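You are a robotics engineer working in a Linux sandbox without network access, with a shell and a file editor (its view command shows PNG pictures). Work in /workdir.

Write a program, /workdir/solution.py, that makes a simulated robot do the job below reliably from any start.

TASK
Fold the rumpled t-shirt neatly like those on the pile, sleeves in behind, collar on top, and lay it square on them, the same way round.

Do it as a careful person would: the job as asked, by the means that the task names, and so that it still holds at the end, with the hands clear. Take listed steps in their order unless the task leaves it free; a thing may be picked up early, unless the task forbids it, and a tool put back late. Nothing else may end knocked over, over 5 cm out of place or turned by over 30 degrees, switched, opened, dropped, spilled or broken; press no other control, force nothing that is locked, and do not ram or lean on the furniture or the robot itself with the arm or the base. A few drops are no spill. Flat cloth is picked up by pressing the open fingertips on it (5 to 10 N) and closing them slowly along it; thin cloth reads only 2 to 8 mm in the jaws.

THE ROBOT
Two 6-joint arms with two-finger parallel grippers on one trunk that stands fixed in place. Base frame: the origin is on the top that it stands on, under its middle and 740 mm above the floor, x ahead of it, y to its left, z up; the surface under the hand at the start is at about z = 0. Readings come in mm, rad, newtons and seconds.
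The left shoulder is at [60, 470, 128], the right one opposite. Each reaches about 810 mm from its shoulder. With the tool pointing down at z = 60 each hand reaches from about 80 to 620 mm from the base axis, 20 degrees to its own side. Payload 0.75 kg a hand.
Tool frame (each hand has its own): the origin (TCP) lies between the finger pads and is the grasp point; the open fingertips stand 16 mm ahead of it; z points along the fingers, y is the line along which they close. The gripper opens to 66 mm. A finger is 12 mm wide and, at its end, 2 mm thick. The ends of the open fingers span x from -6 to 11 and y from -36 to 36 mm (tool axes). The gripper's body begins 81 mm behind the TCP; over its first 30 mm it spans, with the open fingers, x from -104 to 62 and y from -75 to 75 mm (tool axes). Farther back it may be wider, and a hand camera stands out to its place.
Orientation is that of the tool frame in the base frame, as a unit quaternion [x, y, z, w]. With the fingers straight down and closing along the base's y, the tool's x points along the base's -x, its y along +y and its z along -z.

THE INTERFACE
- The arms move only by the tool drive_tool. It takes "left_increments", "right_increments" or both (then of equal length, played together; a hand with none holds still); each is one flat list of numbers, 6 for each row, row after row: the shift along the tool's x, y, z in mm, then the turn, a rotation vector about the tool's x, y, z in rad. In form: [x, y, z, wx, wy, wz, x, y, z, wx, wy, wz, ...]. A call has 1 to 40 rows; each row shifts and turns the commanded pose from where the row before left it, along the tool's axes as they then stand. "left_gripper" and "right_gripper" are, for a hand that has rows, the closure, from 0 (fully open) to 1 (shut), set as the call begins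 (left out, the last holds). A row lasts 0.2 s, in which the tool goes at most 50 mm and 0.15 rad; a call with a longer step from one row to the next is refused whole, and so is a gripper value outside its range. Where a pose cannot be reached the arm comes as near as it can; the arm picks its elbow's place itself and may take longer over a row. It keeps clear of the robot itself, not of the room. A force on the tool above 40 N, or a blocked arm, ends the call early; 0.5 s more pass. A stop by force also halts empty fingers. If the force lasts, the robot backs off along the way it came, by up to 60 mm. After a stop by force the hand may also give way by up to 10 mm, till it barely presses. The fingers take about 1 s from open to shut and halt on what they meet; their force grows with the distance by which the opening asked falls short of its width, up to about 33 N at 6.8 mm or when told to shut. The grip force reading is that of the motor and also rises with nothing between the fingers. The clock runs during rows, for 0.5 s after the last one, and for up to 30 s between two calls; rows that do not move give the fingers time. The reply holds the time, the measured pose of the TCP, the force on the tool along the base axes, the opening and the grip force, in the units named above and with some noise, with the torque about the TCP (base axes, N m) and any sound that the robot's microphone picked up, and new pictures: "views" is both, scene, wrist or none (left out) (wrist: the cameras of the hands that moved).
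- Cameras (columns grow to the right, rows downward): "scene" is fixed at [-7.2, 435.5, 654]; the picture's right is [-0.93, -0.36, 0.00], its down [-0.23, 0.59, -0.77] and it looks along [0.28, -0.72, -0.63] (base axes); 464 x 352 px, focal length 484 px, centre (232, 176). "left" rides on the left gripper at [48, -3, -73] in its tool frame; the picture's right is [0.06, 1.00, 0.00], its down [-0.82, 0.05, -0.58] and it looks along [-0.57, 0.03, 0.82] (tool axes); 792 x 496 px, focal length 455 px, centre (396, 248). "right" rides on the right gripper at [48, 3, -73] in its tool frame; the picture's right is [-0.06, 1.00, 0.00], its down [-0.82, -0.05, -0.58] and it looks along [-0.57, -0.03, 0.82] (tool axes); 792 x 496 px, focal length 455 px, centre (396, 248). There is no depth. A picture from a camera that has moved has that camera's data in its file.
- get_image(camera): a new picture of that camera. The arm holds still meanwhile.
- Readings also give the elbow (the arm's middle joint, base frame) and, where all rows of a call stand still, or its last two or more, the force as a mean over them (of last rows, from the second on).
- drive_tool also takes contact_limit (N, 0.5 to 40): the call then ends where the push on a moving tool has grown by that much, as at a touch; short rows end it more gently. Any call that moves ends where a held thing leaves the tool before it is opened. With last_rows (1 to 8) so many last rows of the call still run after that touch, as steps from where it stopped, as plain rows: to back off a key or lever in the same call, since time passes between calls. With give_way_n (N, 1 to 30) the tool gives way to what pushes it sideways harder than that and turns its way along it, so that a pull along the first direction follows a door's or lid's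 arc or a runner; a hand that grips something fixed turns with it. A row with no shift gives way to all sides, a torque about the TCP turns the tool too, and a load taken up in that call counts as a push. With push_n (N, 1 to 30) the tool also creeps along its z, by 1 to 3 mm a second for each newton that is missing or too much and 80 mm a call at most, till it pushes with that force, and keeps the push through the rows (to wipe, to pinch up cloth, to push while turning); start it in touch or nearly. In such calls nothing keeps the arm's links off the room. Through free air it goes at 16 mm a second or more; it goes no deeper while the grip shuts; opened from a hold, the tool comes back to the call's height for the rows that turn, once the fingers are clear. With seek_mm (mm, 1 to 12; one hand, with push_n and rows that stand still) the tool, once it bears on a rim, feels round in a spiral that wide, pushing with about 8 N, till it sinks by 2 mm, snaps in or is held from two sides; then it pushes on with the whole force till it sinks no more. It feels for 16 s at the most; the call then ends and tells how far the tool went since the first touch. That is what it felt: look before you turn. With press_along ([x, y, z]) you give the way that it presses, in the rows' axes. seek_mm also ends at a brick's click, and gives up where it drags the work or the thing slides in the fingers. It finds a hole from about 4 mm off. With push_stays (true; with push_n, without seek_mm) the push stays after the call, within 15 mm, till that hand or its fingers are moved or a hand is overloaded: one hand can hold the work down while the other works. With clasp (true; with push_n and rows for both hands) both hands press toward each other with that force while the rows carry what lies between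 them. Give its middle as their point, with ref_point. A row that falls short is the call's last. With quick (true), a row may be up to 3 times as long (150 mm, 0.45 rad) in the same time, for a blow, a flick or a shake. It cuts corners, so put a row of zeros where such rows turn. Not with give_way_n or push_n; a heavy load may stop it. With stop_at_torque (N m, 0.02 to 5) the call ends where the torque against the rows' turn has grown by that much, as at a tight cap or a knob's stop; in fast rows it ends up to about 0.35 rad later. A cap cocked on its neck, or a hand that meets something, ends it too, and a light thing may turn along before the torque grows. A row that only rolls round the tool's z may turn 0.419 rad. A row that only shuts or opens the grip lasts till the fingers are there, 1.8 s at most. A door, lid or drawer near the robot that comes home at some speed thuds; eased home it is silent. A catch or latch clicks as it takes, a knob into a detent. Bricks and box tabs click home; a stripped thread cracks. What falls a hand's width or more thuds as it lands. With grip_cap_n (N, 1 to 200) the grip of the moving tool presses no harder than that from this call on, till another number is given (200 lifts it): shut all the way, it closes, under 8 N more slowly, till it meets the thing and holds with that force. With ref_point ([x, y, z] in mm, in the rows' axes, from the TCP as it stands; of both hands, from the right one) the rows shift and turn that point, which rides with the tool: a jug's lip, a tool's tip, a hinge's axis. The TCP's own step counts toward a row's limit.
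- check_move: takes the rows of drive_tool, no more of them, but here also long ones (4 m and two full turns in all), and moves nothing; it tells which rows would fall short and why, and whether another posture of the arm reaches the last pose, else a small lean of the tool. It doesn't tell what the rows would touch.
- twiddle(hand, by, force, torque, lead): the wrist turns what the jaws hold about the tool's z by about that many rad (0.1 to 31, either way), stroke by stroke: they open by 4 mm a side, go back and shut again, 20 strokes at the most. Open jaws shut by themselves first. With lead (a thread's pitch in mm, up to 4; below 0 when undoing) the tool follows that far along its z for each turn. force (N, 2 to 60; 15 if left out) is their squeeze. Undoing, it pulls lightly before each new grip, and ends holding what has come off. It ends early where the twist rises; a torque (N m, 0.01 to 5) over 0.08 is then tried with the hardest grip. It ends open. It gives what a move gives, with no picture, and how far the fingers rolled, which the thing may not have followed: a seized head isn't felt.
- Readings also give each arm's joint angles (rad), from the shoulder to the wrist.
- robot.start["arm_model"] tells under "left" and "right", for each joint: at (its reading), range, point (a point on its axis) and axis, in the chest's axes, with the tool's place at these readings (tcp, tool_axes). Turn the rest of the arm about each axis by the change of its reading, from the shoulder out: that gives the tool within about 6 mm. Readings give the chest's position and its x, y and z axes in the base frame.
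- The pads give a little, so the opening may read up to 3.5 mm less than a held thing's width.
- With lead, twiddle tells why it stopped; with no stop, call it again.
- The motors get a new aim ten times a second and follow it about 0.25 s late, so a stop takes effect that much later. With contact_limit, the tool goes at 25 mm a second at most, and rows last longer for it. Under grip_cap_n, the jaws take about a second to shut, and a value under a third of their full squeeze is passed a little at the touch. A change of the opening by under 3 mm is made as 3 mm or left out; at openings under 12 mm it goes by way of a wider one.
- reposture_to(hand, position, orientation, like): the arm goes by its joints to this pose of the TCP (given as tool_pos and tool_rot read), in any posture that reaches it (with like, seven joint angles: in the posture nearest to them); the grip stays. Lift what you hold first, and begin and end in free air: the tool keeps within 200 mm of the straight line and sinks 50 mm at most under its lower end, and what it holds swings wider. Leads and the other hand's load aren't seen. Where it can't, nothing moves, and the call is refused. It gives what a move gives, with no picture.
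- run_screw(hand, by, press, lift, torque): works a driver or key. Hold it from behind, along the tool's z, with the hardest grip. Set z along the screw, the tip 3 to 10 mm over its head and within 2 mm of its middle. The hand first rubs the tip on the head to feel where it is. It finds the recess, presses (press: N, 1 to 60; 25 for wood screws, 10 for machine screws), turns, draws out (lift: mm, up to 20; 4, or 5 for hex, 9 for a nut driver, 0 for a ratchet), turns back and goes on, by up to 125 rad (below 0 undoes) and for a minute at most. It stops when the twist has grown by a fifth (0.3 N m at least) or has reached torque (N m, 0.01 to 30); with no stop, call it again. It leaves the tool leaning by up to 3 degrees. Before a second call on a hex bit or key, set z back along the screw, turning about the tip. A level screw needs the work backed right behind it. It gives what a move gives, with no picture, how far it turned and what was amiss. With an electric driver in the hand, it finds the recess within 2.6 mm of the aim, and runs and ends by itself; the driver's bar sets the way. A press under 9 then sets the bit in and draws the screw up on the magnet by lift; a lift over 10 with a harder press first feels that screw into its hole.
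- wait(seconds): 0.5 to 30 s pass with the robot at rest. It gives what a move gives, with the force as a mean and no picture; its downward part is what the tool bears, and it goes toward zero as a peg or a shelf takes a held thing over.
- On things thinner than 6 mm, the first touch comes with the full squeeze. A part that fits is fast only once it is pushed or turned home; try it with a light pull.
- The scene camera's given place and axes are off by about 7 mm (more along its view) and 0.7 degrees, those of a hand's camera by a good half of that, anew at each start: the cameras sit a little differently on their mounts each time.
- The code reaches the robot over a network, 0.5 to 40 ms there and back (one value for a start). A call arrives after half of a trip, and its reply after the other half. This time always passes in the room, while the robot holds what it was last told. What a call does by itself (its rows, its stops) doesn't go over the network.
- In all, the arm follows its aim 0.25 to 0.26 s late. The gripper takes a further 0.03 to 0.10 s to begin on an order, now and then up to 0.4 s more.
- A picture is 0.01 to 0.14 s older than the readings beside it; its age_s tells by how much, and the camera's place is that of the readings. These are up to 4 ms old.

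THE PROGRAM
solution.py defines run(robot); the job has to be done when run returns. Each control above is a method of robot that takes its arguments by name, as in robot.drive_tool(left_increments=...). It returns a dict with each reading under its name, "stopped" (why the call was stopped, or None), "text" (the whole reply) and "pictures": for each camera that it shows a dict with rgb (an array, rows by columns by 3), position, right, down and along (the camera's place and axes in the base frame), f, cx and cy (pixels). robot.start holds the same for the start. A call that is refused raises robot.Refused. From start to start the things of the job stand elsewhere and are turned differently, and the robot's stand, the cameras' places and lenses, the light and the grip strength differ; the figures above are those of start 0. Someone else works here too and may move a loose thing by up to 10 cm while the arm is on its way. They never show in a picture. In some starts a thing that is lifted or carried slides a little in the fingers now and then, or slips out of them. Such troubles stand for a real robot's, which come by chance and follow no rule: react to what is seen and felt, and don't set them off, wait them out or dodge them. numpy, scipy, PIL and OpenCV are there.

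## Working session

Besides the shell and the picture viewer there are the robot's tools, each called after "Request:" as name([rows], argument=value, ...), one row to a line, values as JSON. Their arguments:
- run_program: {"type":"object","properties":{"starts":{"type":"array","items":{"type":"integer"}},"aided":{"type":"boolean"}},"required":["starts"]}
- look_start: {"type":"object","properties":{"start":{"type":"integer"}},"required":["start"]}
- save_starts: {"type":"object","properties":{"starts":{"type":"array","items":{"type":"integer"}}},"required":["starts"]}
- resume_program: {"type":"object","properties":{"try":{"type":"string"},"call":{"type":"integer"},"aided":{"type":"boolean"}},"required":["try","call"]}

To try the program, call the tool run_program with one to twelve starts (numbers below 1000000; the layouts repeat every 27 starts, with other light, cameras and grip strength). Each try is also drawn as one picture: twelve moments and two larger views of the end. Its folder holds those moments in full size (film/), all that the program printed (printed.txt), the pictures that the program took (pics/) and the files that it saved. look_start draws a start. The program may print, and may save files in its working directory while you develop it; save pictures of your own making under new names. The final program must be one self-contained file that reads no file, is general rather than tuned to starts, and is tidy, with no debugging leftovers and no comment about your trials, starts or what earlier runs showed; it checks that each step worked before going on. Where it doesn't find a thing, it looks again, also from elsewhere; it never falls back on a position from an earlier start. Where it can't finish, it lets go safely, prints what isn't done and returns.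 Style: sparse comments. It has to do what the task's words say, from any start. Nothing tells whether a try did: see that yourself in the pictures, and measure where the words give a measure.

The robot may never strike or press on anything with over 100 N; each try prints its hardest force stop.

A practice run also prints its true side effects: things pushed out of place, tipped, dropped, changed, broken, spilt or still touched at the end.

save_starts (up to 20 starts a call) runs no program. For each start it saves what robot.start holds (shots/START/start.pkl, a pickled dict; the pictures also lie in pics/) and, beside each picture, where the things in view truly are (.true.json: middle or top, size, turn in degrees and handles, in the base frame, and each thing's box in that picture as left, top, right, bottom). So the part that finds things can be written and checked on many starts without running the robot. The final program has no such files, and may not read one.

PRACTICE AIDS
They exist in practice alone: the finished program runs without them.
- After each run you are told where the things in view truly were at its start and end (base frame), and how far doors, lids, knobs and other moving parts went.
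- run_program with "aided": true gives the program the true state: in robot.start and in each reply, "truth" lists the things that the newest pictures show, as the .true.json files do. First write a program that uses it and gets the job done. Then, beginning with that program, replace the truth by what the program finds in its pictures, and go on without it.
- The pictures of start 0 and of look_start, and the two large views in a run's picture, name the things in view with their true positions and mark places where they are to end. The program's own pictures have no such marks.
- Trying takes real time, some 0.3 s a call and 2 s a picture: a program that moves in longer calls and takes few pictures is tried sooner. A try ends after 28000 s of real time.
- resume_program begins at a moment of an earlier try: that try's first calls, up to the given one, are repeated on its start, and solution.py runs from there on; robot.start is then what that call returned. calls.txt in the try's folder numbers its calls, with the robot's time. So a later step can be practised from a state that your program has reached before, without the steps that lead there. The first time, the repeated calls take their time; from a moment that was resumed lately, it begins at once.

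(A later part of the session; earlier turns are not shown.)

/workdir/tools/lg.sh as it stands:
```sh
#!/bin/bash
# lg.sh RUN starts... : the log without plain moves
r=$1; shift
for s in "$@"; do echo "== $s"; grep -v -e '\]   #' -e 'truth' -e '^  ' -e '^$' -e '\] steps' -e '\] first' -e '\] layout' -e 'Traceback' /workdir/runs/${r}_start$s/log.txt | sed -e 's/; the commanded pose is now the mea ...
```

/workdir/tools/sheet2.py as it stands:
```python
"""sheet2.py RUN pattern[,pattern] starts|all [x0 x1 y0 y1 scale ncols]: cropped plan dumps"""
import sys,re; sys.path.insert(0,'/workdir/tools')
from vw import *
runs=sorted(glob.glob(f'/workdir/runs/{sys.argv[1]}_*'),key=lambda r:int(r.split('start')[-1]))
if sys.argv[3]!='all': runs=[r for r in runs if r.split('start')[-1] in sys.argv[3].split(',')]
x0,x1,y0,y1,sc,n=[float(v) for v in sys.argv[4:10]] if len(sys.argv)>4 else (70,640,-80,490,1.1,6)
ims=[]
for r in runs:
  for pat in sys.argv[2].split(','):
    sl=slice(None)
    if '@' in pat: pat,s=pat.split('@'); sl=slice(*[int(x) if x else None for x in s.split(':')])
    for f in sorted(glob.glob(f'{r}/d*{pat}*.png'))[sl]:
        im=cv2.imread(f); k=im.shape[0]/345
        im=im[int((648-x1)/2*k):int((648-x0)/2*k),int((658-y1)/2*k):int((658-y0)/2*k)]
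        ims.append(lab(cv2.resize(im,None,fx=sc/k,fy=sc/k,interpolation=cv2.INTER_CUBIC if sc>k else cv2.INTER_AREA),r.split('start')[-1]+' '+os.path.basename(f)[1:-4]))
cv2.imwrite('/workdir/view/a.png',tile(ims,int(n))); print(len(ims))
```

Request:
run_program(starts=[0,1,2,3,4,5,6,7,8,9,10,11], aided=true)

```text
start 0: the program ran to its end; ended at 265 s after 101 calls; force stops 1, the hardest at 40 N; side effects: class tee is still touched; picture: runs/017_start0/film.png
truly, at the start (base frame, mm): orange t-shirt middle [238.0, -40.0, 26.0], its own corners (two of the hem, then the upper outer ends) [[253.0, -52.0, 1.0], [236.0, 13.0, 1.0], [225.0, 54.0, 5.0], [280.0, -130.0, 1.0]], the middle of its top edge [269.0, 70.0, 1.0], 24% lying open; folded orange t-shirt middle [175.0, -274.0, 31.0], turned -97.0 degrees; folded orange t-shirt middle [184.0, -289.0, 10.0], turned -100.0 degrees
truly, at the end (base frame, mm): orange t-shirt middle [333.0, 229.0, 5.0], its own corners (two of the hem, then the upper outer ends) [[193.0, 15.0, 1.0], [471.0, 5.0, 9.0], [559.0, 342.0, 11.0], [279.0, 339.0, 2.0]], the middle of its top edge [321.0, 424.0, 2.0], 85% lying open; folded orange t-shirt middle [175.0, -274.0, 31.0], turned -97.0 degrees; folded orange t-shirt middle [184.0, -289.0, 10.0], turned -100.0 degrees
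ended TimeUp

start 1: the program ran to its end; ended at 265 s after 94 calls; force stops 0; side effects: class tee is still touched; picture: runs/017_start1/film.png
truly, at the start (base frame, mm): orange t-shirt middle [255.0, 135.0, 26.0], its own corners (two of the hem, then the upper outer ends) [[274.0, 131.0, 1.0], [232.0, 183.0, 1.0], [205.0, 216.0, 5.0], [331.0, 72.0, 1.0]], the middle of its top edge [239.0, 249.0, 1.0], 24% lying open; folded orange t-shirt middle [188.0, -196.0, 31.0], turned -75.0 degrees; folded orange t-shirt middle [202.0, -195.0, 10.0], turned -78.0 degrees
truly, at the end (base frame, mm): orange t-shirt middle [324.0, 228.0, 6.0], its own corners (two of the hem, then the upper outer ends) [[207.0, 6.0, 1.0], [468.0, 13.0, 7.0], [534.0, 352.0, 12.0], [278.0, 354.0, 1.0]], the middle of its top edge [288.0, 421.0, 2.0], 79% lying open; folded orange t-shirt middle [188.0, -196.0, 31.0], turned -75.0 degrees; folded orange t-shirt middle [202.0, -195.0, 10.0], turned -78.0 degrees
ended TimeUp

start 2: the program ran to its end; ended at 265 s after 95 calls; force stops 0; side effects: class tee is still touched; picture: runs/017_start2/film.png
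truly, at the start (base frame, mm): orange t-shirt middle [234.0, 22.0, 26.0], its own corners (two of the hem, then the upper outer ends) [[249.0, 9.0, 1.0], [236.0, 75.0, 1.0], [228.0, 116.0, 5.0], [271.0, -69.0, 1.0]], the middle of its top edge [273.0, 130.0, 1.0], 24% lying open; folded orange t-shirt middle [249.0, -203.0, 31.0], turned -67.0 degrees; folded orange t-shirt middle [262.0, -207.0, 10.0], turned -69.0 degrees
truly, at the end (base frame, mm): orange t-shirt middle [319.0, 223.0, 7.0], its own corners (two of the hem, then the upper outer ends) [[209.0, 4.0, 8.0], [430.0, 21.0, 7.0], [532.0, 325.0, 12.0], [289.0, 348.0, 4.0]], the middle of its top edge [289.0, 415.0, 2.0], 74% lying open; folded orange t-shirt middle [246.0, -204.0, 31.0], turned -68.0 degrees; folded orange t-shirt middle [262.0, -207.0, 10.0], turned -69.0 degrees
ended TimeUp

start 3: the program ran to its end; ended at 261 s after 98 calls; force stops 0; side effects: class tee is still touched; picture: runs/017_start3/film.png
truly, at the start (base frame, mm): orange t-shirt middle [169.0, 112.0, 26.0], its own corners (two of the hem, then the upper outer ends) [[187.0, 109.0, 1.0], [141.0, 158.0, 1.0], [112.0, 188.0, 5.0], [250.0, 55.0, 1.0]], the middle of its top edge [143.0, 224.0, 1.0], 24% lying open; folded orange t-shirt middle [217.0, -230.0, 31.0], turned -111.0 degrees; folded orange t-shirt middle [223.0, -238.0, 10.0], turned -114.0 degrees
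truly, at the end (base frame, mm): orange t-shirt middle [286.0, 225.0, 6.0], its own corners (two of the hem, then the upper outer ends) [[163.0, 11.0, 2.0], [417.0, 47.0, 11.0], [511.0, 326.0, 6.0], [235.0, 320.0, 1.0]], the middle of its top edge [271.0, 423.0, 2.0], 82% lying open; folded orange t-shirt middle [217.0, -230.0, 31.0], turned -111.0 degrees; folded orange t-shirt middle [223.0, -238.0, 10.0], turned -114.0 degrees
ended TimeUp

start 4: the program ran to its end; ended at 260 s after 102 calls; force stops 0; side effects: class tee is still touched; picture: runs/017_start4/film.png
truly, at the start (base frame, mm): orange t-shirt middle [295.0, 59.0, 26.0], its own corners (two of the hem, then the upper outer ends) [[313.0, 56.0, 1.0], [270.0, 107.0, 1.0], [243.0, 139.0, 5.0], [372.0, -2.0, 1.0]], the middle of its top edge [275.0, 173.0, 1.0], 24% lying open; folded orange t-shirt middle [215.0, -231.0, 31.0], turned -69.0 degrees; folded orange t-shirt middle [228.0, -233.0, 10.0], turned -72.0 degrees
truly, at the end (base frame, mm): orange t-shirt middle [401.0, 214.0, 4.0], its own corners (two of the hem, then the upper outer ends) [[257.0, -19.0, 2.0], [560.0, -1.0, 5.0], [501.0, 301.0, 1.0], [210.0, 324.0, 1.0]], the middle of its top edge [405.0, 410.0, 2.0], 89% lying open; folded orange t-shirt middle [228.0, -233.0, 10.0], turned -72.0 degrees; folded orange t-shirt middle [215.0, -231.0, 31.0], turned -69.0 degrees
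ended TimeUp

start 5: the program ran to its end; ended at 261 s after 100 calls; force stops 0; side effects: class tee is still touched; picture: runs/017_start5/film.png
truly, at the start (base frame, mm): orange t-shirt middle [170.0, -52.0, 26.0], its own corners (two of the hem, then the upper outer ends) [[186.0, -62.0, 1.0], [164.0, 1.0, 1.0], [149.0, 41.0, 5.0], [221.0, -137.0, 1.0]], the middle of its top edge [192.0, 61.0, 1.0], 24% lying open; folded orange t-shirt middle [281.0, -337.0, 31.0], turned -88.0 degrees; folded orange t-shirt middle [292.0, -344.0, 10.0], turned -91.0 degrees
truly, at the end (base frame, mm): orange t-shirt middle [435.0, 201.0, 9.0], its own corners (two of the hem, then the upper outer ends) [[289.0, 11.0, 2.0], [510.0, -6.0, 4.0], [587.0, 269.0, 8.0], [211.0, 244.0, 4.0]], the middle of its top edge [404.0, 332.0, 2.0], 71% lying open; folded orange t-shirt middle [281.0, -337.0, 31.0], turned -88.0 degrees
ended TimeUp

start 6: the program ran to its end; ended at 262 s after 99 calls; force stops 0; side effects: none; picture: runs/017_start6/film.png
truly, at the start (base frame, mm): orange t-shirt middle [178.0, 59.0, 26.0], its own corners (two of the hem, then the upper outer ends) [[195.0, 51.0, 1.0], [166.0, 112.0, 1.0], [148.0, 149.0, 5.0], [237.0, -20.0, 1.0]], the middle of its top edge [188.0, 174.0, 1.0], 24% lying open; folded orange t-shirt middle [234.0, -166.0, 31.0], turned -61.0 degrees; folded orange t-shirt middle [246.0, -171.0, 10.0], turned -63.0 degrees
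truly, at the end (base frame, mm): orange t-shirt middle [319.0, 218.0, 5.0], its own corners (two of the hem, then the upper outer ends) [[202.0, 12.0, 13.0], [440.0, -15.0, 12.0], [544.0, 322.0, 11.0], [290.0, 348.0, 1.0]], the middle of its top edge [307.0, 413.0, 2.0], 81% lying open; folded orange t-shirt middle [234.0, -166.0, 31.0], turned -61.0 degrees; folded orange t-shirt middle [246.0, -171.0, 10.0], turned -63.0 degrees
ended TimeUp

start 7: the program ran to its end; ended at 267 s after 102 calls; force stops 0; side effects: class tee is still touched; picture: runs/017_start7/film.png
truly, at the start (base frame, mm): orange t-shirt middle [254.0, 144.0, 26.0], its own corners (two of the hem, then the upper outer ends) [[272.0, 139.0, 1.0], [235.0, 194.0, 1.0], [212.0, 229.0, 5.0], [324.0, 74.0, 1.0]], the middle of its top edge [248.0, 259.0, 1.0], 24% lying open; folded orange t-shirt middle [122.0, -178.0, 31.0], turned -83.0 degrees; folded orange t-shirt middle [135.0, -180.0, 10.0], turned -85.0 degrees
truly, at the end (base frame, mm): orange t-shirt middle [332.0, 224.0, 5.0], its own corners (two of the hem, then the upper outer ends) [[210.0, 1.0, 6.0], [456.0, -5.0, 10.0], [558.0, 331.0, 10.0], [303.0, 344.0, 4.0]], the middle of its top edge [318.0, 416.0, 2.0], 81% lying open; folded orange t-shirt middle [122.0, -178.0, 31.0], turned -83.0 degrees; folded orange t-shirt middle [135.0, -180.0, 10.0], turned -85.0 degrees
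ended TimeUp

start 8: the program ran to its end; ended at 261 s after 100 calls; force stops 0; side effects: class tee is still touched; picture: runs/017_start8/film.png
truly, at the start (base frame, mm): orange t-shirt middle [265.0, 38.0, 26.0], its own corners (two of the hem, then the upper outer ends) [[284.0, 34.0, 1.0], [242.0, 86.0, 1.0], [216.0, 119.0, 5.0], [340.0, -26.0, 1.0]], the middle of its top edge [250.0, 152.0, 1.0], 24% lying open; folded orange t-shirt middle [308.0, -294.0, 31.0], turned -119.0 degrees; folded orange t-shirt middle [312.0, -301.0, 10.0], turned -121.0 degrees
truly, at the end (base frame, mm): orange t-shirt middle [415.0, 205.0, 4.0], its own corners (two of the hem, then the upper outer ends) [[288.0, -31.0, 2.0], [567.0, 7.0, 9.0], [442.0, 335.0, 1.0], [188.0, 297.0, 14.0]], the middle of its top edge [419.0, 401.0, 2.0], 84% lying open; folded orange t-shirt middle [308.0, -294.0, 31.0], turned -119.0 degrees; folded orange t-shirt middle [312.0, -301.0, 10.0], turned -121.0 degrees
ended TimeUp

start 9: the program ran to its end; ended at 200 s after 82 calls; force stops 0; side effects: class tee is still touched; picture: runs/017_start9/film.png
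truly, at the start (base frame, mm): orange t-shirt middle [248.0, -20.0, 26.0], its own corners (two of the hem, then the upper outer ends) [[265.0, -29.0, 1.0], [239.0, 33.0, 1.0], [222.0, 72.0, 5.0], [303.0, -102.0, 1.0]], the middle of its top edge [264.0, 94.0, 1.0], 24% lying open; folded orange t-shirt middle [144.0, -256.0, 31.0], turned -93.0 degrees
truly, at the end (base frame, mm): orange t-shirt middle [251.0, 40.0, 13.0], its own corners (two of the hem, then the upper outer ends) [[67.0, -36.0, 2.0], [167.0, -149.0, 2.0], [311.0, -62.0, 1.0], [275.0, 173.0, 1.0]], the middle of its top edge [387.0, 105.0, 2.0], 54% lying open

start 10: the program ran to its end; ended at 260 s after 88 calls; force stops 0; side effects: class tee is still touched; picture: runs/017_start10/film.png
truly, at the start (base frame, mm): orange t-shirt middle [263.0, 116.0, 26.0], its own corners (two of the hem, then the upper outer ends) [[280.0, 109.0, 1.0], [248.0, 167.0, 1.0], [227.0, 204.0, 5.0], [327.0, 40.0, 1.0]], the middle of its top edge [266.0, 231.0, 1.0], 24% lying open; folded orange t-shirt middle [270.0, -272.0, 31.0], turned -71.0 degrees; folded orange t-shirt middle [283.0, -273.0, 10.0], turned -74.0 degrees
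truly, at the end (base frame, mm): orange t-shirt middle [326.0, 218.0, 5.0], its own corners (two of the hem, then the upper outer ends) [[200.0, -10.0, 2.0], [450.0, -7.0, 12.0], [544.0, 316.0, 5.0], [289.0, 338.0, 1.0]], the middle of its top edge [308.0, 415.0, 2.0], 80% lying open; folded orange t-shirt middle [270.0, -272.0, 31.0], turned -71.0 degrees; folded orange t-shirt middle [283.0, -273.0, 10.0], turned -74.0 degrees
ended TimeUp

start 11: the program ran to its end; ended at 260 s after 101 calls; force stops 0; side effects: class tee is still touched; picture: runs/017_start11/film.png
truly, at the start (base frame, mm): orange t-shirt middle [241.0, -20.0, 26.0], its own corners (two of the hem, then the upper outer ends) [[255.0, -32.0, 1.0], [244.0, 34.0, 1.0], [237.0, 75.0, 5.0], [276.0, -112.0, 1.0]], the middle of its top edge [283.0, 88.0, 1.0], 24% lying open; folded orange t-shirt middle [295.0, -307.0, 31.0], turned -81.0 degrees
truly, at the end (base frame, mm): orange t-shirt middle [333.0, 228.0, 4.0], its own corners (two of the hem, then the upper outer ends) [[195.0, 1.0, 1.0], [474.0, 9.0, 13.0], [549.0, 332.0, 9.0], [267.0, 344.0, 7.0]], the middle of its top edge [314.0, 425.0, 2.0], 84% lying open; folded orange t-shirt middle [295.0, -307.0, 31.0], turned -81.0 degrees; folded orange t-shirt middle [309.0, -307.0, 10.0], turned -83.0 degrees
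ended TimeUp
```

```bash
cd /workdir; W=150 tools/lg.sh 017 0 4 7 9 | grep -v -e gap -e TimeUp; python3 tools/sheet2.py 017 look@1:7 0,1,4,7,8,9 40 640 -120 500 0.85 6
```

```text
== 0
[14] shirt 0.28 67.51 426.76 250.19 0.18 17.48 51.62 False False True
[38] span 448.51
[58] shirt 0.68 8.35 371.01 183.44 -2.21 84.92 202.16 False False True
[58] lay flat (221, 142) 292.02 -0.92 1.0
[86] shirt 0.9 2.81 389.16 246.15 1.72 65.48 53.35 True True True
[86] lay flat (120, 133) 358 -0.15 -1
[112] shirt 0.95 2.62 400.1 308.24 1.53 26.54 18.27 True True False
[112] lay flat (120, 133) 358 0.04 -1
[135] shirt 1.02 1.29 418.26 305.16 1.63 19.06 19.06 True True False
[135] lay flat (120, 133) 358 -0.06 1
[156] shirt 1.03 1.56 433.37 303.88 1.62 9.73 13.8 True False True
[156] lay flat (120, 133) 358 -0.05 1
[167] !!#65 n2 L[508, 380, 19] w3.5 Fz3.4 R[548, 35, 49] w3.2 Fz-0.3 stopped in row 2 (right hand): the force on the tool passed its limit at 40 N  
[184] shirt 1.05 1.52 432.06 301.33 1.59 11.73 13.47 True False True
[184] lay flat (120, 133) 358 -0.02 1
[211] shirt 1.02 1.82 433.44 292.53 1.6 15.12 15.67 True False True
[211] lay flat (120, 133) 358 -0.03 1
[230] shirt 1.01 2.01 432.51 280.02 1.61 17.89 17.46 True False True
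[230] lay flat (120, 133) 358 -0.04 -1
[252] shirt 1.04 1.23 431.69 306.98 1.56 16.9 9.72 True True False
[252] lay flat (120, 133) 358 0.02 -1
== 4
[14] shirt 0.27 89.53 421.15 307.99 0.64 8.96 6.91 False True False
[37] span 428.53
[56] shirt 0.68 4.31 384.72 121.79 -2.22 89.75 162.36 False False True
[56] lay flat (221, 142) 290.0 -1.01 1.0
[80] shirt 0.88 2.38 399.76 222.95 1.75 90.59 23.65 True True True
[80] lay flat (120, 133) 358 -0.18 -1
[107] shirt 1.01 1.87 421.64 298.58 1.59 18.46 9.42 True True False
[107] lay flat (120, 133) 358 -0.02 -1
[126] shirt 0.99 2.52 420.24 297.96 1.66 17.31 13.46 True True False
[126] lay flat (120, 133) 358 -0.09 -1
[149] shirt 0.99 1.77 421.99 309.76 1.65 16.83 16.83 True True False
[149] lay flat (120, 133) 358 -0.08 -1
[177] shirt 1.01 1.67 424.76 317.54 1.65 15.77 17.03 True True False
[177] lay flat (120, 133) 358 -0.08 1
[202] shirt 1.02 1.55 426.8 310.42 1.59 16.81 16.38 True False True
[202] lay flat (120, 133) 358 -0.02 -1
[228] shirt 1.01 1.43 433.05 308.46 1.63 17.73 17.73 True True False
[228] lay flat (120, 133) 358 -0.06 1
[253] shirt 1.05 1.55 432.15 310.12 1.57 14.7 15.22 True False True
[253] lay flat (120, 133) 358 0.0 1
== 7
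[14] shirt 0.27 77.36 414.49 299.28 0.47 18.83 28.72 False False True
[36] span 426.71
[60] shirt 0.65 40.81 424.15 305.76 -2.25 3.71 3.31 False False True
[60] lay flat (221, 142) 290.0 -0.98 1.0
[83] shirt 0.83 2.98 349.1 271.27 1.73 62.84 62.84 True True True
[83] lay flat (120, 133) 358 -0.15 -1
[106] shirt 1.04 1.44 422.92 309.9 1.57 19.01 14.04 True True False
[106] lay flat (120, 133) 358 0.0 -1
[133] shirt 1.02 1.53 425.19 311.52 1.59 17.02 11.04 True True False
[133] lay flat (120, 133) 358 -0.02 -1
[157] shirt 1.03 1.79 425.4 313.83 1.6 16.43 13.18 True True False
[157] lay flat (120, 133) 358 -0.02 -1
[179] shirt 1.03 1.73 430.19 306.28 1.61 16.04 11.68 True True False
[179] lay flat (120, 133) 358 -0.04 -1
[206] shirt 1.01 1.54 428.35 288.68 1.67 15.02 9.81 True True False
[206] lay flat (120, 133) 358 -0.1 -1
[228] shirt 1.0 2.06 428.16 283.33 1.6 22.01 11.97 True True False
[228] lay flat (120, 133) 358 -0.03 -1
[251] shirt 0.98 2.0 429.2 283.36 1.61 27.13 14.91 True True False
[251] lay flat (120, 133) 358 -0.04 -1
== 9
[15] shirt 0.27 79.97 415.93 304.23 0.18 17.08 10.32 False True False
[38] span 446.47
[63] shirt 0.69 20.19 404.07 213.22 -2.3 61.04 61.04 False False True
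[63] lay flat (221, 142) 292.97 -0.95 1.0
[88] shirt 0.87 17.44 423.13 308.08 1.77 2.03 2.03 True True True
[88] lay flat (221, 142) 290.0 -0.15 -1.0
[117] shirt 1.02 3.35 422.72 298.83 1.51 10.01 8.82 True True True
[117] VARY hang 196
[117] VARY end 195
[117] line -1 364.5 [355.  90.]
[117] origin [385.93423309 -19.53343427] [ 0.34289781 -0.93937271]
[130] missed ['right']
[155] rows [191, 186, 184, 187, 188, 188, 188, 189, 189, 187, 187, 187, 187, 188]
[155] VARY tuck 170
[155] strip 428.63 189.48 0.28 [345.10085478  86.67626862]
[178] rows [200, 200, 202, 205, 207, 212, 218, 220, 219, 218, 220, 225, 227, 231]
[178] packet 214.66 219.74 0.23 lean 0.6
[178] lay from -119.33 to 55.33
[192] !!#78 n18 L[64, -87, 217] w3.3 Fz-3.9 R[63, -294, 237] w4.0 Fz4.6  {'right hand o': "row 16 (row 16: the arm would meet the robot's body; short 
[200] !!#82 n11 L[168, 119, 444] w66.0 Fz-3.4 R[108, -292, 486] w65.7 Fz8.4  {'right hand o': "row 9 (row 9: the arm would meet the robot's body; shor
[200] pile [ 146.17278911 -259.3661968 ] -0.06 219.0 183.0 34.0
33
```

View /workdir/view/a.png

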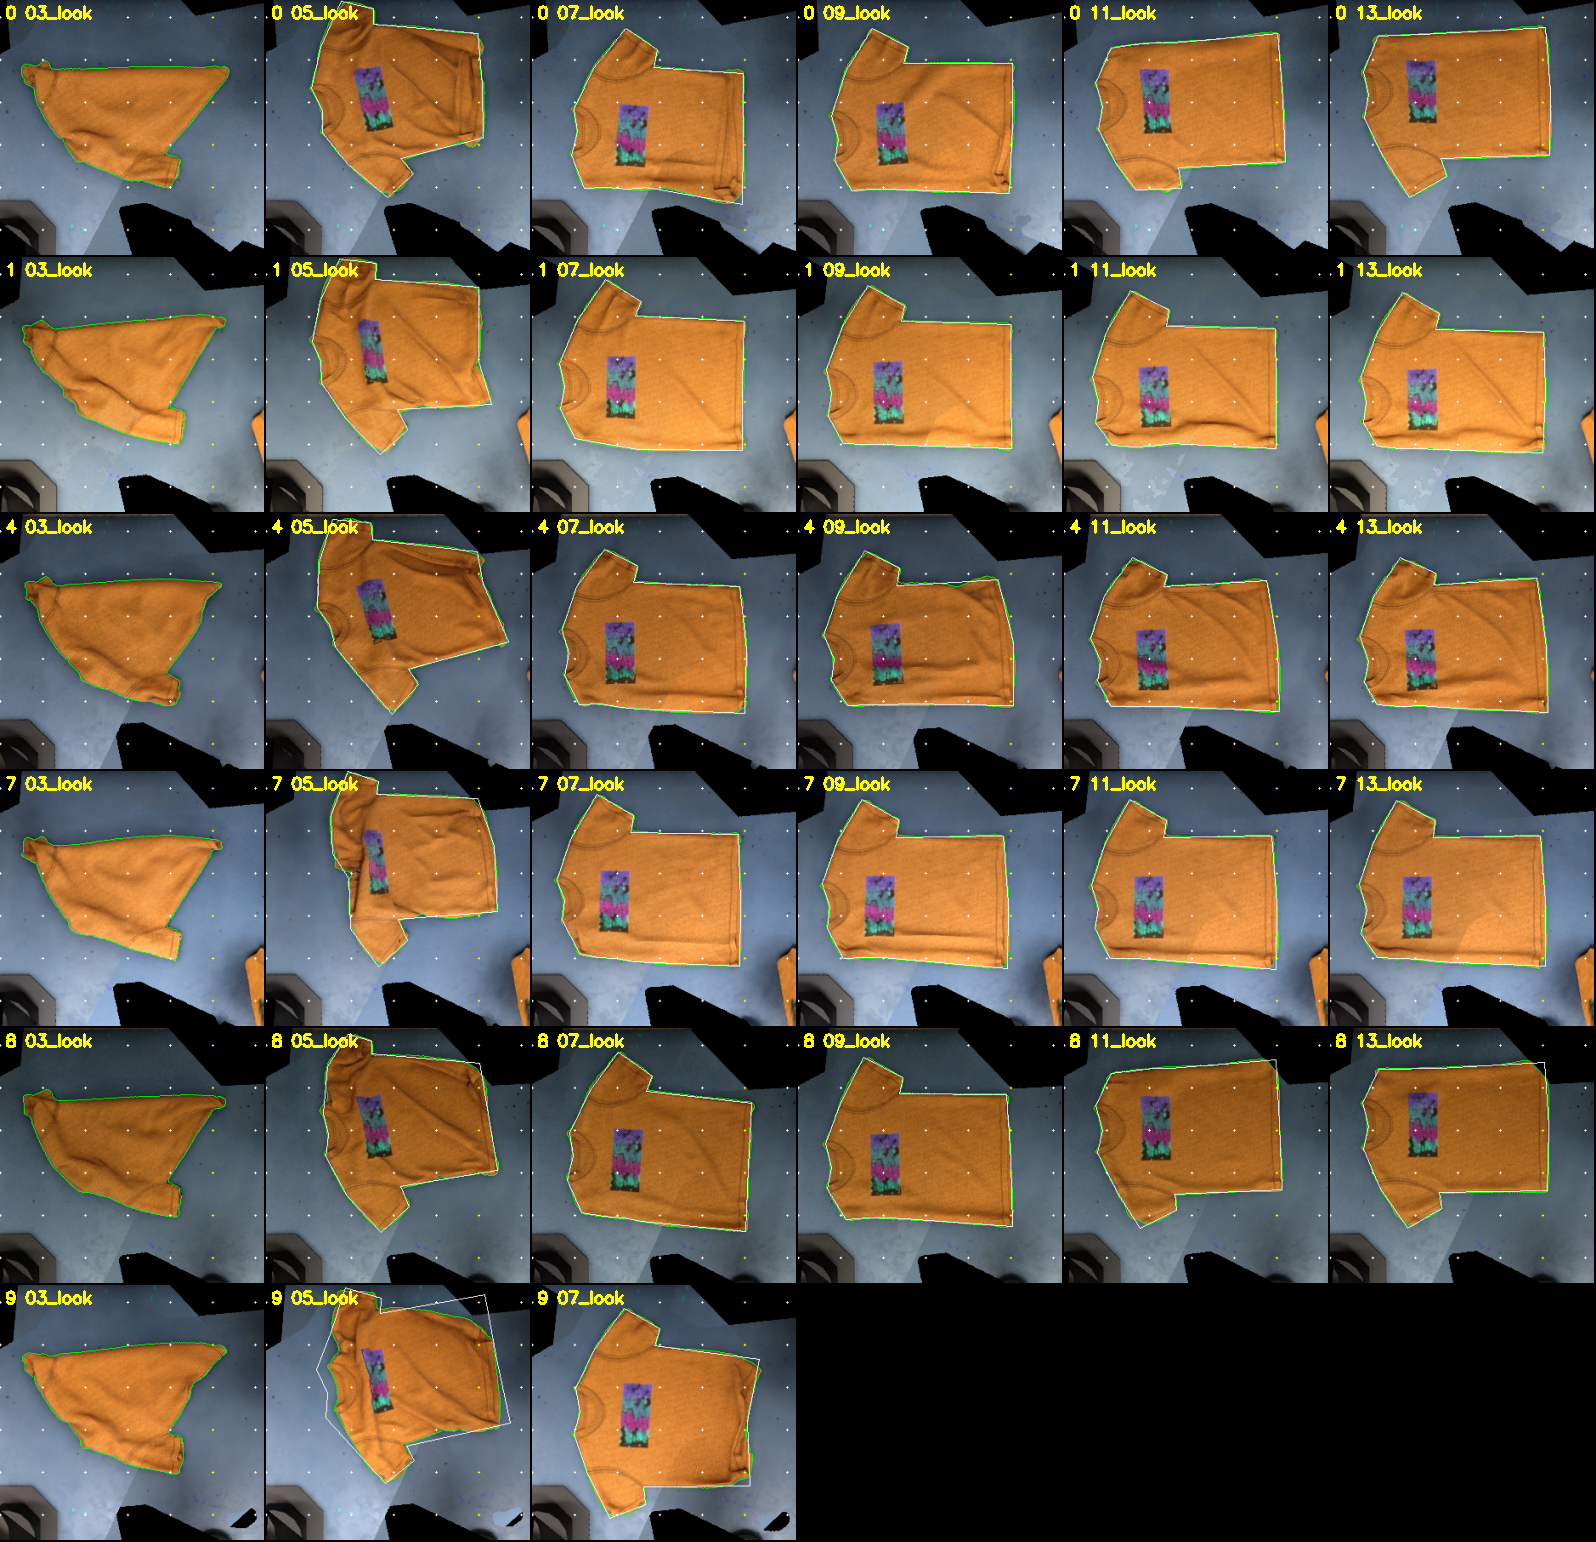

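```bash
cd /workdir && ls && wc -l src/*.py && cat src/job.py
```

```text
__pycache__
exp
mk.sh
pics
runs
shots
solution.py
src
src_011
src_014
start0
tools
view
   65 src/debug.py
  223 src/hands.py
  214 src/job.py
  273 src/motion.py
  100 src/shape.py
  271 src/vision.py
 1146 total


class Job(Hands):
    MIDDLE = np.array([340.0, 190.0])

    def find(self, left=(380, 250), right=(275, 150), z=4.0):
        mask = self.look(left, right, z)
        if mask is None:
            raise Trouble("the shirt is not to be seen")
        return mask

    def clear_of_pile(self, near, far):
        """The least y at which the table is free between two values of x."""
        edge = along_edges(self.pile.corners(15), 20)
        return max([-200.0, *edge[(edge[:, 0] > near) & (edge[:, 0] < far), 1]])

    def draw_out(self, mask, tip=None):
        """Lifts the shirt by a tip and trails it out; its far tip is then a corner, and both are laid down taut."""
        left, right = self.arms
        middle = GRID[mask].mean(0)
        if tip is None:
            xy, ridge = tip_toward(mask, lambda e: np.linalg.norm(e - middle, axis=1) + 0.2 * (e - middle) @ ray(-0.7), 20)
        else:
            xy, ridge = tip_toward(mask, lambda e: -np.linalg.norm(e - tip, axis=1), 20)
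        dump('tip', self.views, mask, [xy], [self.pile.corners()])
        turn = wrap(1.2 - ridge)
        steps = self.plan({left: [mark(place, z, ridge + share * turn) for place, z, share in (
            (xy, 0, 0), (xy, 190, 0), ((320, 100), 570, 0.3), ((255, 10), 545, 0.5), ((262, 30), 490, 0.6),
            ((365, 290), 240, 1), ((460, 535), 35, 1))]})
        self.travel({right: self.overhead(right, np.array([350.0, -300.0]), 480)})
        if not (self.pinch(steps[0]) and self.carry(steps[1:])):
            return self.set_down()
        for inset in (18, 26):
            self.shoot({right: self.overhead(right, np.array([310, 180]))})
            mask, held = self.shirt(), left.mark()
            xy, ridge = tip_toward(mask, lambda e: np.linalg.norm(e - held[:2], axis=1), inset)
            span, turn = min(np.linalg.norm(xy - held[:2]) + 7 + inset, 490), wrap(-QUARTER - ridge)
            dump('laid', self.views, mask, [xy, held]); log('span', span)
            ways = {left: [held], right: [mark(xy, 0, ridge)]}
            for x, y, z, slew in ((320, 200, 185, -0.2), (270, 150, 385, -0.25), (240, 160, 295, -0.3), (360, 190, 155, -0.15), (470, 210, 12, 0)):
                half = ray(QUARTER + slew) * span / 2
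                ways[left].append(mark((x, y) + half, z, held[3] + 0.3 + slew))
                ways[right].append(mark((x, y) - half, z, ridge + turn + slew))
            steps = self.plan(ways)
            if self.pinch(steps[0]):
                return self.release() if self.carry(steps[1:]) else self.set_down()
            self.holding = {right}
            self.release()
            self.holding = {left}
        self.set_down()

    def lay_flat(self, grips, across, span, seam, way):
        """Hangs the shirt from a point at its top and one at its hem, and draws it down on the table, collar to the left.

        The grips lie so far across from the shirt's middle line; way is the sense along x in which it is drawn."""
        turn = wrap(QUARTER - seam)
        centre = min(410.0, self.wall - across[0] - 35) if way > 0 else self.wall - 305
        y = max(15.0, self.clear_of_pile(centre - 160, centre + 160) + 30)
        drop = across[0] + 245
        ways = {arm: [mark(xy, 0, seam), mark(xy, 120, seam)] for arm, xy in zip(self.arms, grips)}
        for x, z, share in ((-60, drop + 10, 0.5), (max(-272, 85 - centre) if way > 0 else -272, drop, -0.5), (-175, drop - 85, 0.2),
                            (across[0] - 35, 32, 0.8), (across[0], 7, 1)):
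            lead = share * (across[0] - across[1])
            ways[self.left].append(mark((centre + way * x, y + math.sqrt(span ** 2 - lead ** 2)), z, seam + turn))
            ways[self.right].append(mark((centre + way * (x - lead), y), z, seam + turn))
        log('lay flat', across, span, turn, way)
        return self.handle(ways)

    def hang_by_cuff(self, side):
        """Lays the shirt out on its back by a cuff and the hem's corner below it."""
        hem, cuff, seam, out = side
        grips = cuff - 14 * out - 13 * seam, hem - 13 * out + 15 * seam
        dump('side', self.views, None, grips)
        span = np.clip(np.linalg.norm(grips[0] - grips[1]) + 12, 290, 305)
        return self.lay_flat(grips, (221, 142), span, heading(seam), np.sign(out @ normal(seam)) * (-1 if self.print is None else 1))

    def hang_by_shoulder(self, shirt, side):
        """Lays the shirt out smooth on its back by a shoulder and the hem's corner below it."""
        out = side * normal(shirt.axis)
        grips = (shirt.on_edge(side * SHOULDER, side * COLLAR, 12) - 22 * shirt.axis - 4 * out,
                 shirt.on_edge(side * HEM, -side * HEM, 22) + 16 * shirt.axis)
        dump('shoulder', self.views, None, grips, [shirt.corners])
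        return self.lay_flat(grips, (120, 133), 358, heading(shirt.axis), side * (-1 if self.print is None else 1))

    def spread(self, mask):
        """Gets the shirt to lie flat on its back; returns it and a side that lies true."""
        for _ in range(10):
            shirt = Shirt(mask)
            worst = {side: shirt.strain[[COLLAR, -COLLAR, side * SHOULDER, side * HEM]].max() for side in (1, -1)}
            log('shirt', *np.round([shirt.cover, shirt.misfit, shirt.length, shirt.width(HEM), heading(shirt.axis), worst[1], worst[-1]], 2), self.print is not None, shirt.has_sleeve(1), shirt.has_sleeve(-1))
            dump('look', self.views, mask, [], [shirt.corners] if shirt.cover > 0.7 else [])
            open_ = shirt.cover > 0.78 and shirt.misfit < 14 and shirt.strain[[COLLAR, -COLLAR, HEM, -HEM]].mean() < 45
            true = [side for side in (1, -1) if worst[side] < 12 and shirt.has_sleeve(side)]
            if open_ and true and shirt.misfit < 5 and shirt.length > 408 and self.print is not None and shirt.axis[1] > 0.8:
                return shirt, min(true, key=worst.get)
            sides = find_sides(mask) if shirt.cover > 0.45 else []
            moves = [(self.hang_by_shoulder, shirt, side) for side in sorted((1, -1), key=lambda k: shirt.strain[k * HEM] + 0.5 * shirt.strain[k * SHOULDER]) if open_]
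            moves += [(self.hang_by_cuff, side) for side in sorted(sides, key=lambda side: side[3][0])]
            for move, *arguments in moves:
                try:
                    move(*arguments)
                    break
                except Trouble as error:
                    log('no side hold', error)
            else:
                self.draw_out(mask, sides[0][1] if sides else None)
            mask = self.find()
        raise Trouble("the shirt does not lie flat")

    def strip_place(self):
        """Where the shirt is to lie once its sides are folded in."""
        strip = Slab((min(355.0, self.wall - 240), 0.0), 0.35, LENGTH, self.pile.width)
        while self.pile.outside(along_edges(strip.corners(), 12)).min() < 25 or strip.centre[1] < 90:
            strip.centre[1] += 5
        return strip

    def fold_sides(self, shirt, side):
        """Lifts the shirt along one side's fold, so that this side drops behind, and lays it back over its other side."""
        axis, strip = shirt.axis, self.strip_place()
        line = strip.width / 2 + 8
        shoulder = shirt.on_edge(side * COLLAR, side * SHOULDER, (line - HALF[-1, 0]) * 1.17) - 22 * axis
        hem = shirt.on_edge(side * HEM, -side * HEM, HALF[0, 0] - line) + 16 * axis
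        span, hang, end = 376, VARY('hang', (178, 196)), VARY('end', (195, 220))
        dump('line', self.views, shirt.mask, [shoulder, hem], [shirt.corners]); log('line', side, np.linalg.norm(shoulder - hem), strip.centre)
        start = heading(shoulder - hem)
        turn, middle = wrap(strip.yaw - start), (shoulder + hem) / 2
        inwards = side * ray(strip.yaw + QUARTER)

        def over(s):
            return strip.place(16 + (span - LENGTH) / 2) + (end - strip.width / 2 + 10 - s) * inwards

        ways = {}
        for arm, xy, half in ((self.left, shoulder, span / 2), (self.right, hem, -span / 2)):
            def held(centre, z, share=1.0, lean=0.0):
                return mark(centre + half * ray(start + share * turn), z, start + share * turn, lean * inwards)

            lifted = middle - 60 * side * normal(axis)
            ways[arm] = [mark(xy, 0, start), mark(xy, 45, start), held(lifted, 250, 0), held(lifted, 365, 0.1),
                         held((lifted + over(170)) / 2, 365, 0.55), held(over(170), 360), held(over(130), 315),
                         held(over(-15), hang + 4), held(over(45), hang), held(over(end - 22), 32, 1, 0.5), held(over(end), 12, 1, 0.6)]
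        steps = self.plan(ways)
        top = max(i for i, step in enumerate(steps) if step[self.left][2] > 355) + 1
        turnback = max(i for i, step in enumerate(steps) if step[self.left][2] > hang + 3) + 1
        log('origin', over(0), inwards)
        ok = self.pinch(steps[0]) and self.carry(steps[1:top], 36, views='scene') and self.carry(steps[top:turnback], 28, views='scene') and self.carry(steps[turnback:], 28)
        self.release() if ok else self.set_down()
        return strip

    def find_strip(self, mask, axis):
        """The rectangle of a shirt whose sides are folded in."""
        points = GRID[mask]
        for _ in range(3):
            along, across = points @ axis, points @ normal(axis)
            rows = np.array([(a, row.min(), row.max()) for a in np.linspace(along.min() + 30, along.max() - 55, 14)
                             for row in [across[np.abs(along - a) < 5]]])
            turned, axis = axis, unit(axis + np.polyfit(rows[:, 0], rows[:, 1:].mean(1), 1)[0] * normal(axis))
        middle, width = np.median(rows[:, 1:].mean(1)), np.median(rows[:, 2] - rows[:, 1]) + CELL
        start = np.median([along[np.abs(across - middle - c) < 5].min() for c in np.linspace(-0.3, 0.3, 7) * width])
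        end = np.percentile(along, 99.8)
        log('rows', np.round(rows[:, 2] - rows[:, 1]).astype(int).tolist())
        return Slab(turned * (start + end) / 2 + normal(turned) * middle, heading(turned), end - start, width)

    def edges(self, mask, slab, along):
        """How far to the left of the slab's middle line the cloth's two edges lie."""
        local = slab.local(GRID[mask])
        row = local[np.abs(local[:, 0] - along) < 10, 1]
        return {self.left: np.percentile(row, 99.5), self.right: np.percentile(row, 0.5)}

    def tuck_hem(self, mask, strip):
        """Lifts the strip across its middle, the shoulders staying on the table, and draws it back over its lower half."""
        fold, ridge = strip.length / 2 - self.pile.length + 2, strip.yaw + QUARTER
        height = VARY('tuck', (125, 145, 170))
        ways = {}
        for arm, edge in self.edges(mask, strip, fold).items():
            across = edge - 17 * arm.side
            ways[arm] = [mark(strip.place(fold - back, across), z, ridge, lean * ray(strip.yaw))
                         for back, z, lean in ((0, 0, 0), (-25, height, 0), (90, height, 0), (205, 35, 0.3), (225, 18, 0.5))]
        dump('strip', self.views, mask, [way[0] for way in ways.values()], [strip.corners()], z=10.0); log('strip', strip.length, strip.width, strip.yaw, strip.centre)
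        return self.handle(ways, 36, 28, 32)

    def stack(self, mask, packet):
        """Takes the packet by both edges at the shoulders, all layers together, and lays it on the pile."""
        pile, inset, lean = self.pile, 52.0, (0.3, 0.6)[_V[0] % 2]
        along, hang = packet.length / 2 - inset, packet.length - inset
        sides = {arm: edge - 12 * arm.side for arm, edge in self.edges(mask, packet, along).items()}
        middle, high = np.mean(list(sides.values())), pile.top + hang + 30

        def held(slab, along, z, shift=0.0):
            return {arm: mark(slab.place(along, across - shift), z, packet.yaw + wrap(slab.yaw - packet.yaw),
                              -arm.side * lean * ray(slab.yaw + QUARTER)) for arm, across in sides.items()}

        first = self.nearest([held(pile, short - packet.length / 2 - 12, high, middle) for short in range(0, 100, 12)])
        last = self.nearest([held(pile, along - short, pile.top + 22, middle) for short in range(0, 60, 8)])
        start, end = (pile.local(step[self.left][:2])[0] for step in (first, last))
        path = [held(packet, along, 6 + 22 * math.sin(lean)), held(packet, along, 60), held(packet, along - 70, high), first,
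                held(pile, max(start + 15, 30 - packet.length / 2), high - 50, middle), held(pile, end - 25, pile.top + 42, middle), last]
        dump('packet', self.views, mask, list(path[0].values()), [packet.corners()], z=16.0); log('packet', packet.length, packet.width, packet.yaw, 'lean', lean); log('lay from', start, 'to', end)
        steps = self.plan({arm: [step[arm] for step in path] for arm in self.arms})
        log('steps', *[np.round(np.r_[s[self.left], s[self.right]], 1).tolist() for s in (steps[0], steps[-4], steps[-1])])
        top = max(i for i, step in enumerate(steps) if step[self.left][2] > high - 1) + 1
        ok = self.pinch(steps[0], 46) and self.carry(steps[1:top], 35, views='scene') and self.carry(steps[top:], 28)
        self.release(44) if ok else self.set_down()
        return ok

    def run(self):
        self.survey()
        place = self.fold_sides(*self.spread(self.shirt()))
        mask = self.find(place.place(60, 60), place.place(-130, -20), 8.0)
        self.tuck_hem(mask, self.find_strip(mask, ray(place.yaw)))
        mask = self.find(place.place(-60, 60), place.place(-150, -20), 16.0)
        self.stack(mask, self.find_strip(mask, ray(place.yaw)))
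        self.shoot({self.right: self.overhead(self.right, self.pile.centre + [-30, 20], 480), self.left: self.overhead(self.left, self.pile.centre + [40, 40], 450, 330)})
        dump('done', self.views[:1], None, [], [self.pile.corners()], z=58.0)
        log('pile', self.pile.centre, self.pile.yaw, self.pile.length, self.pile.width, self.pile.top)
```

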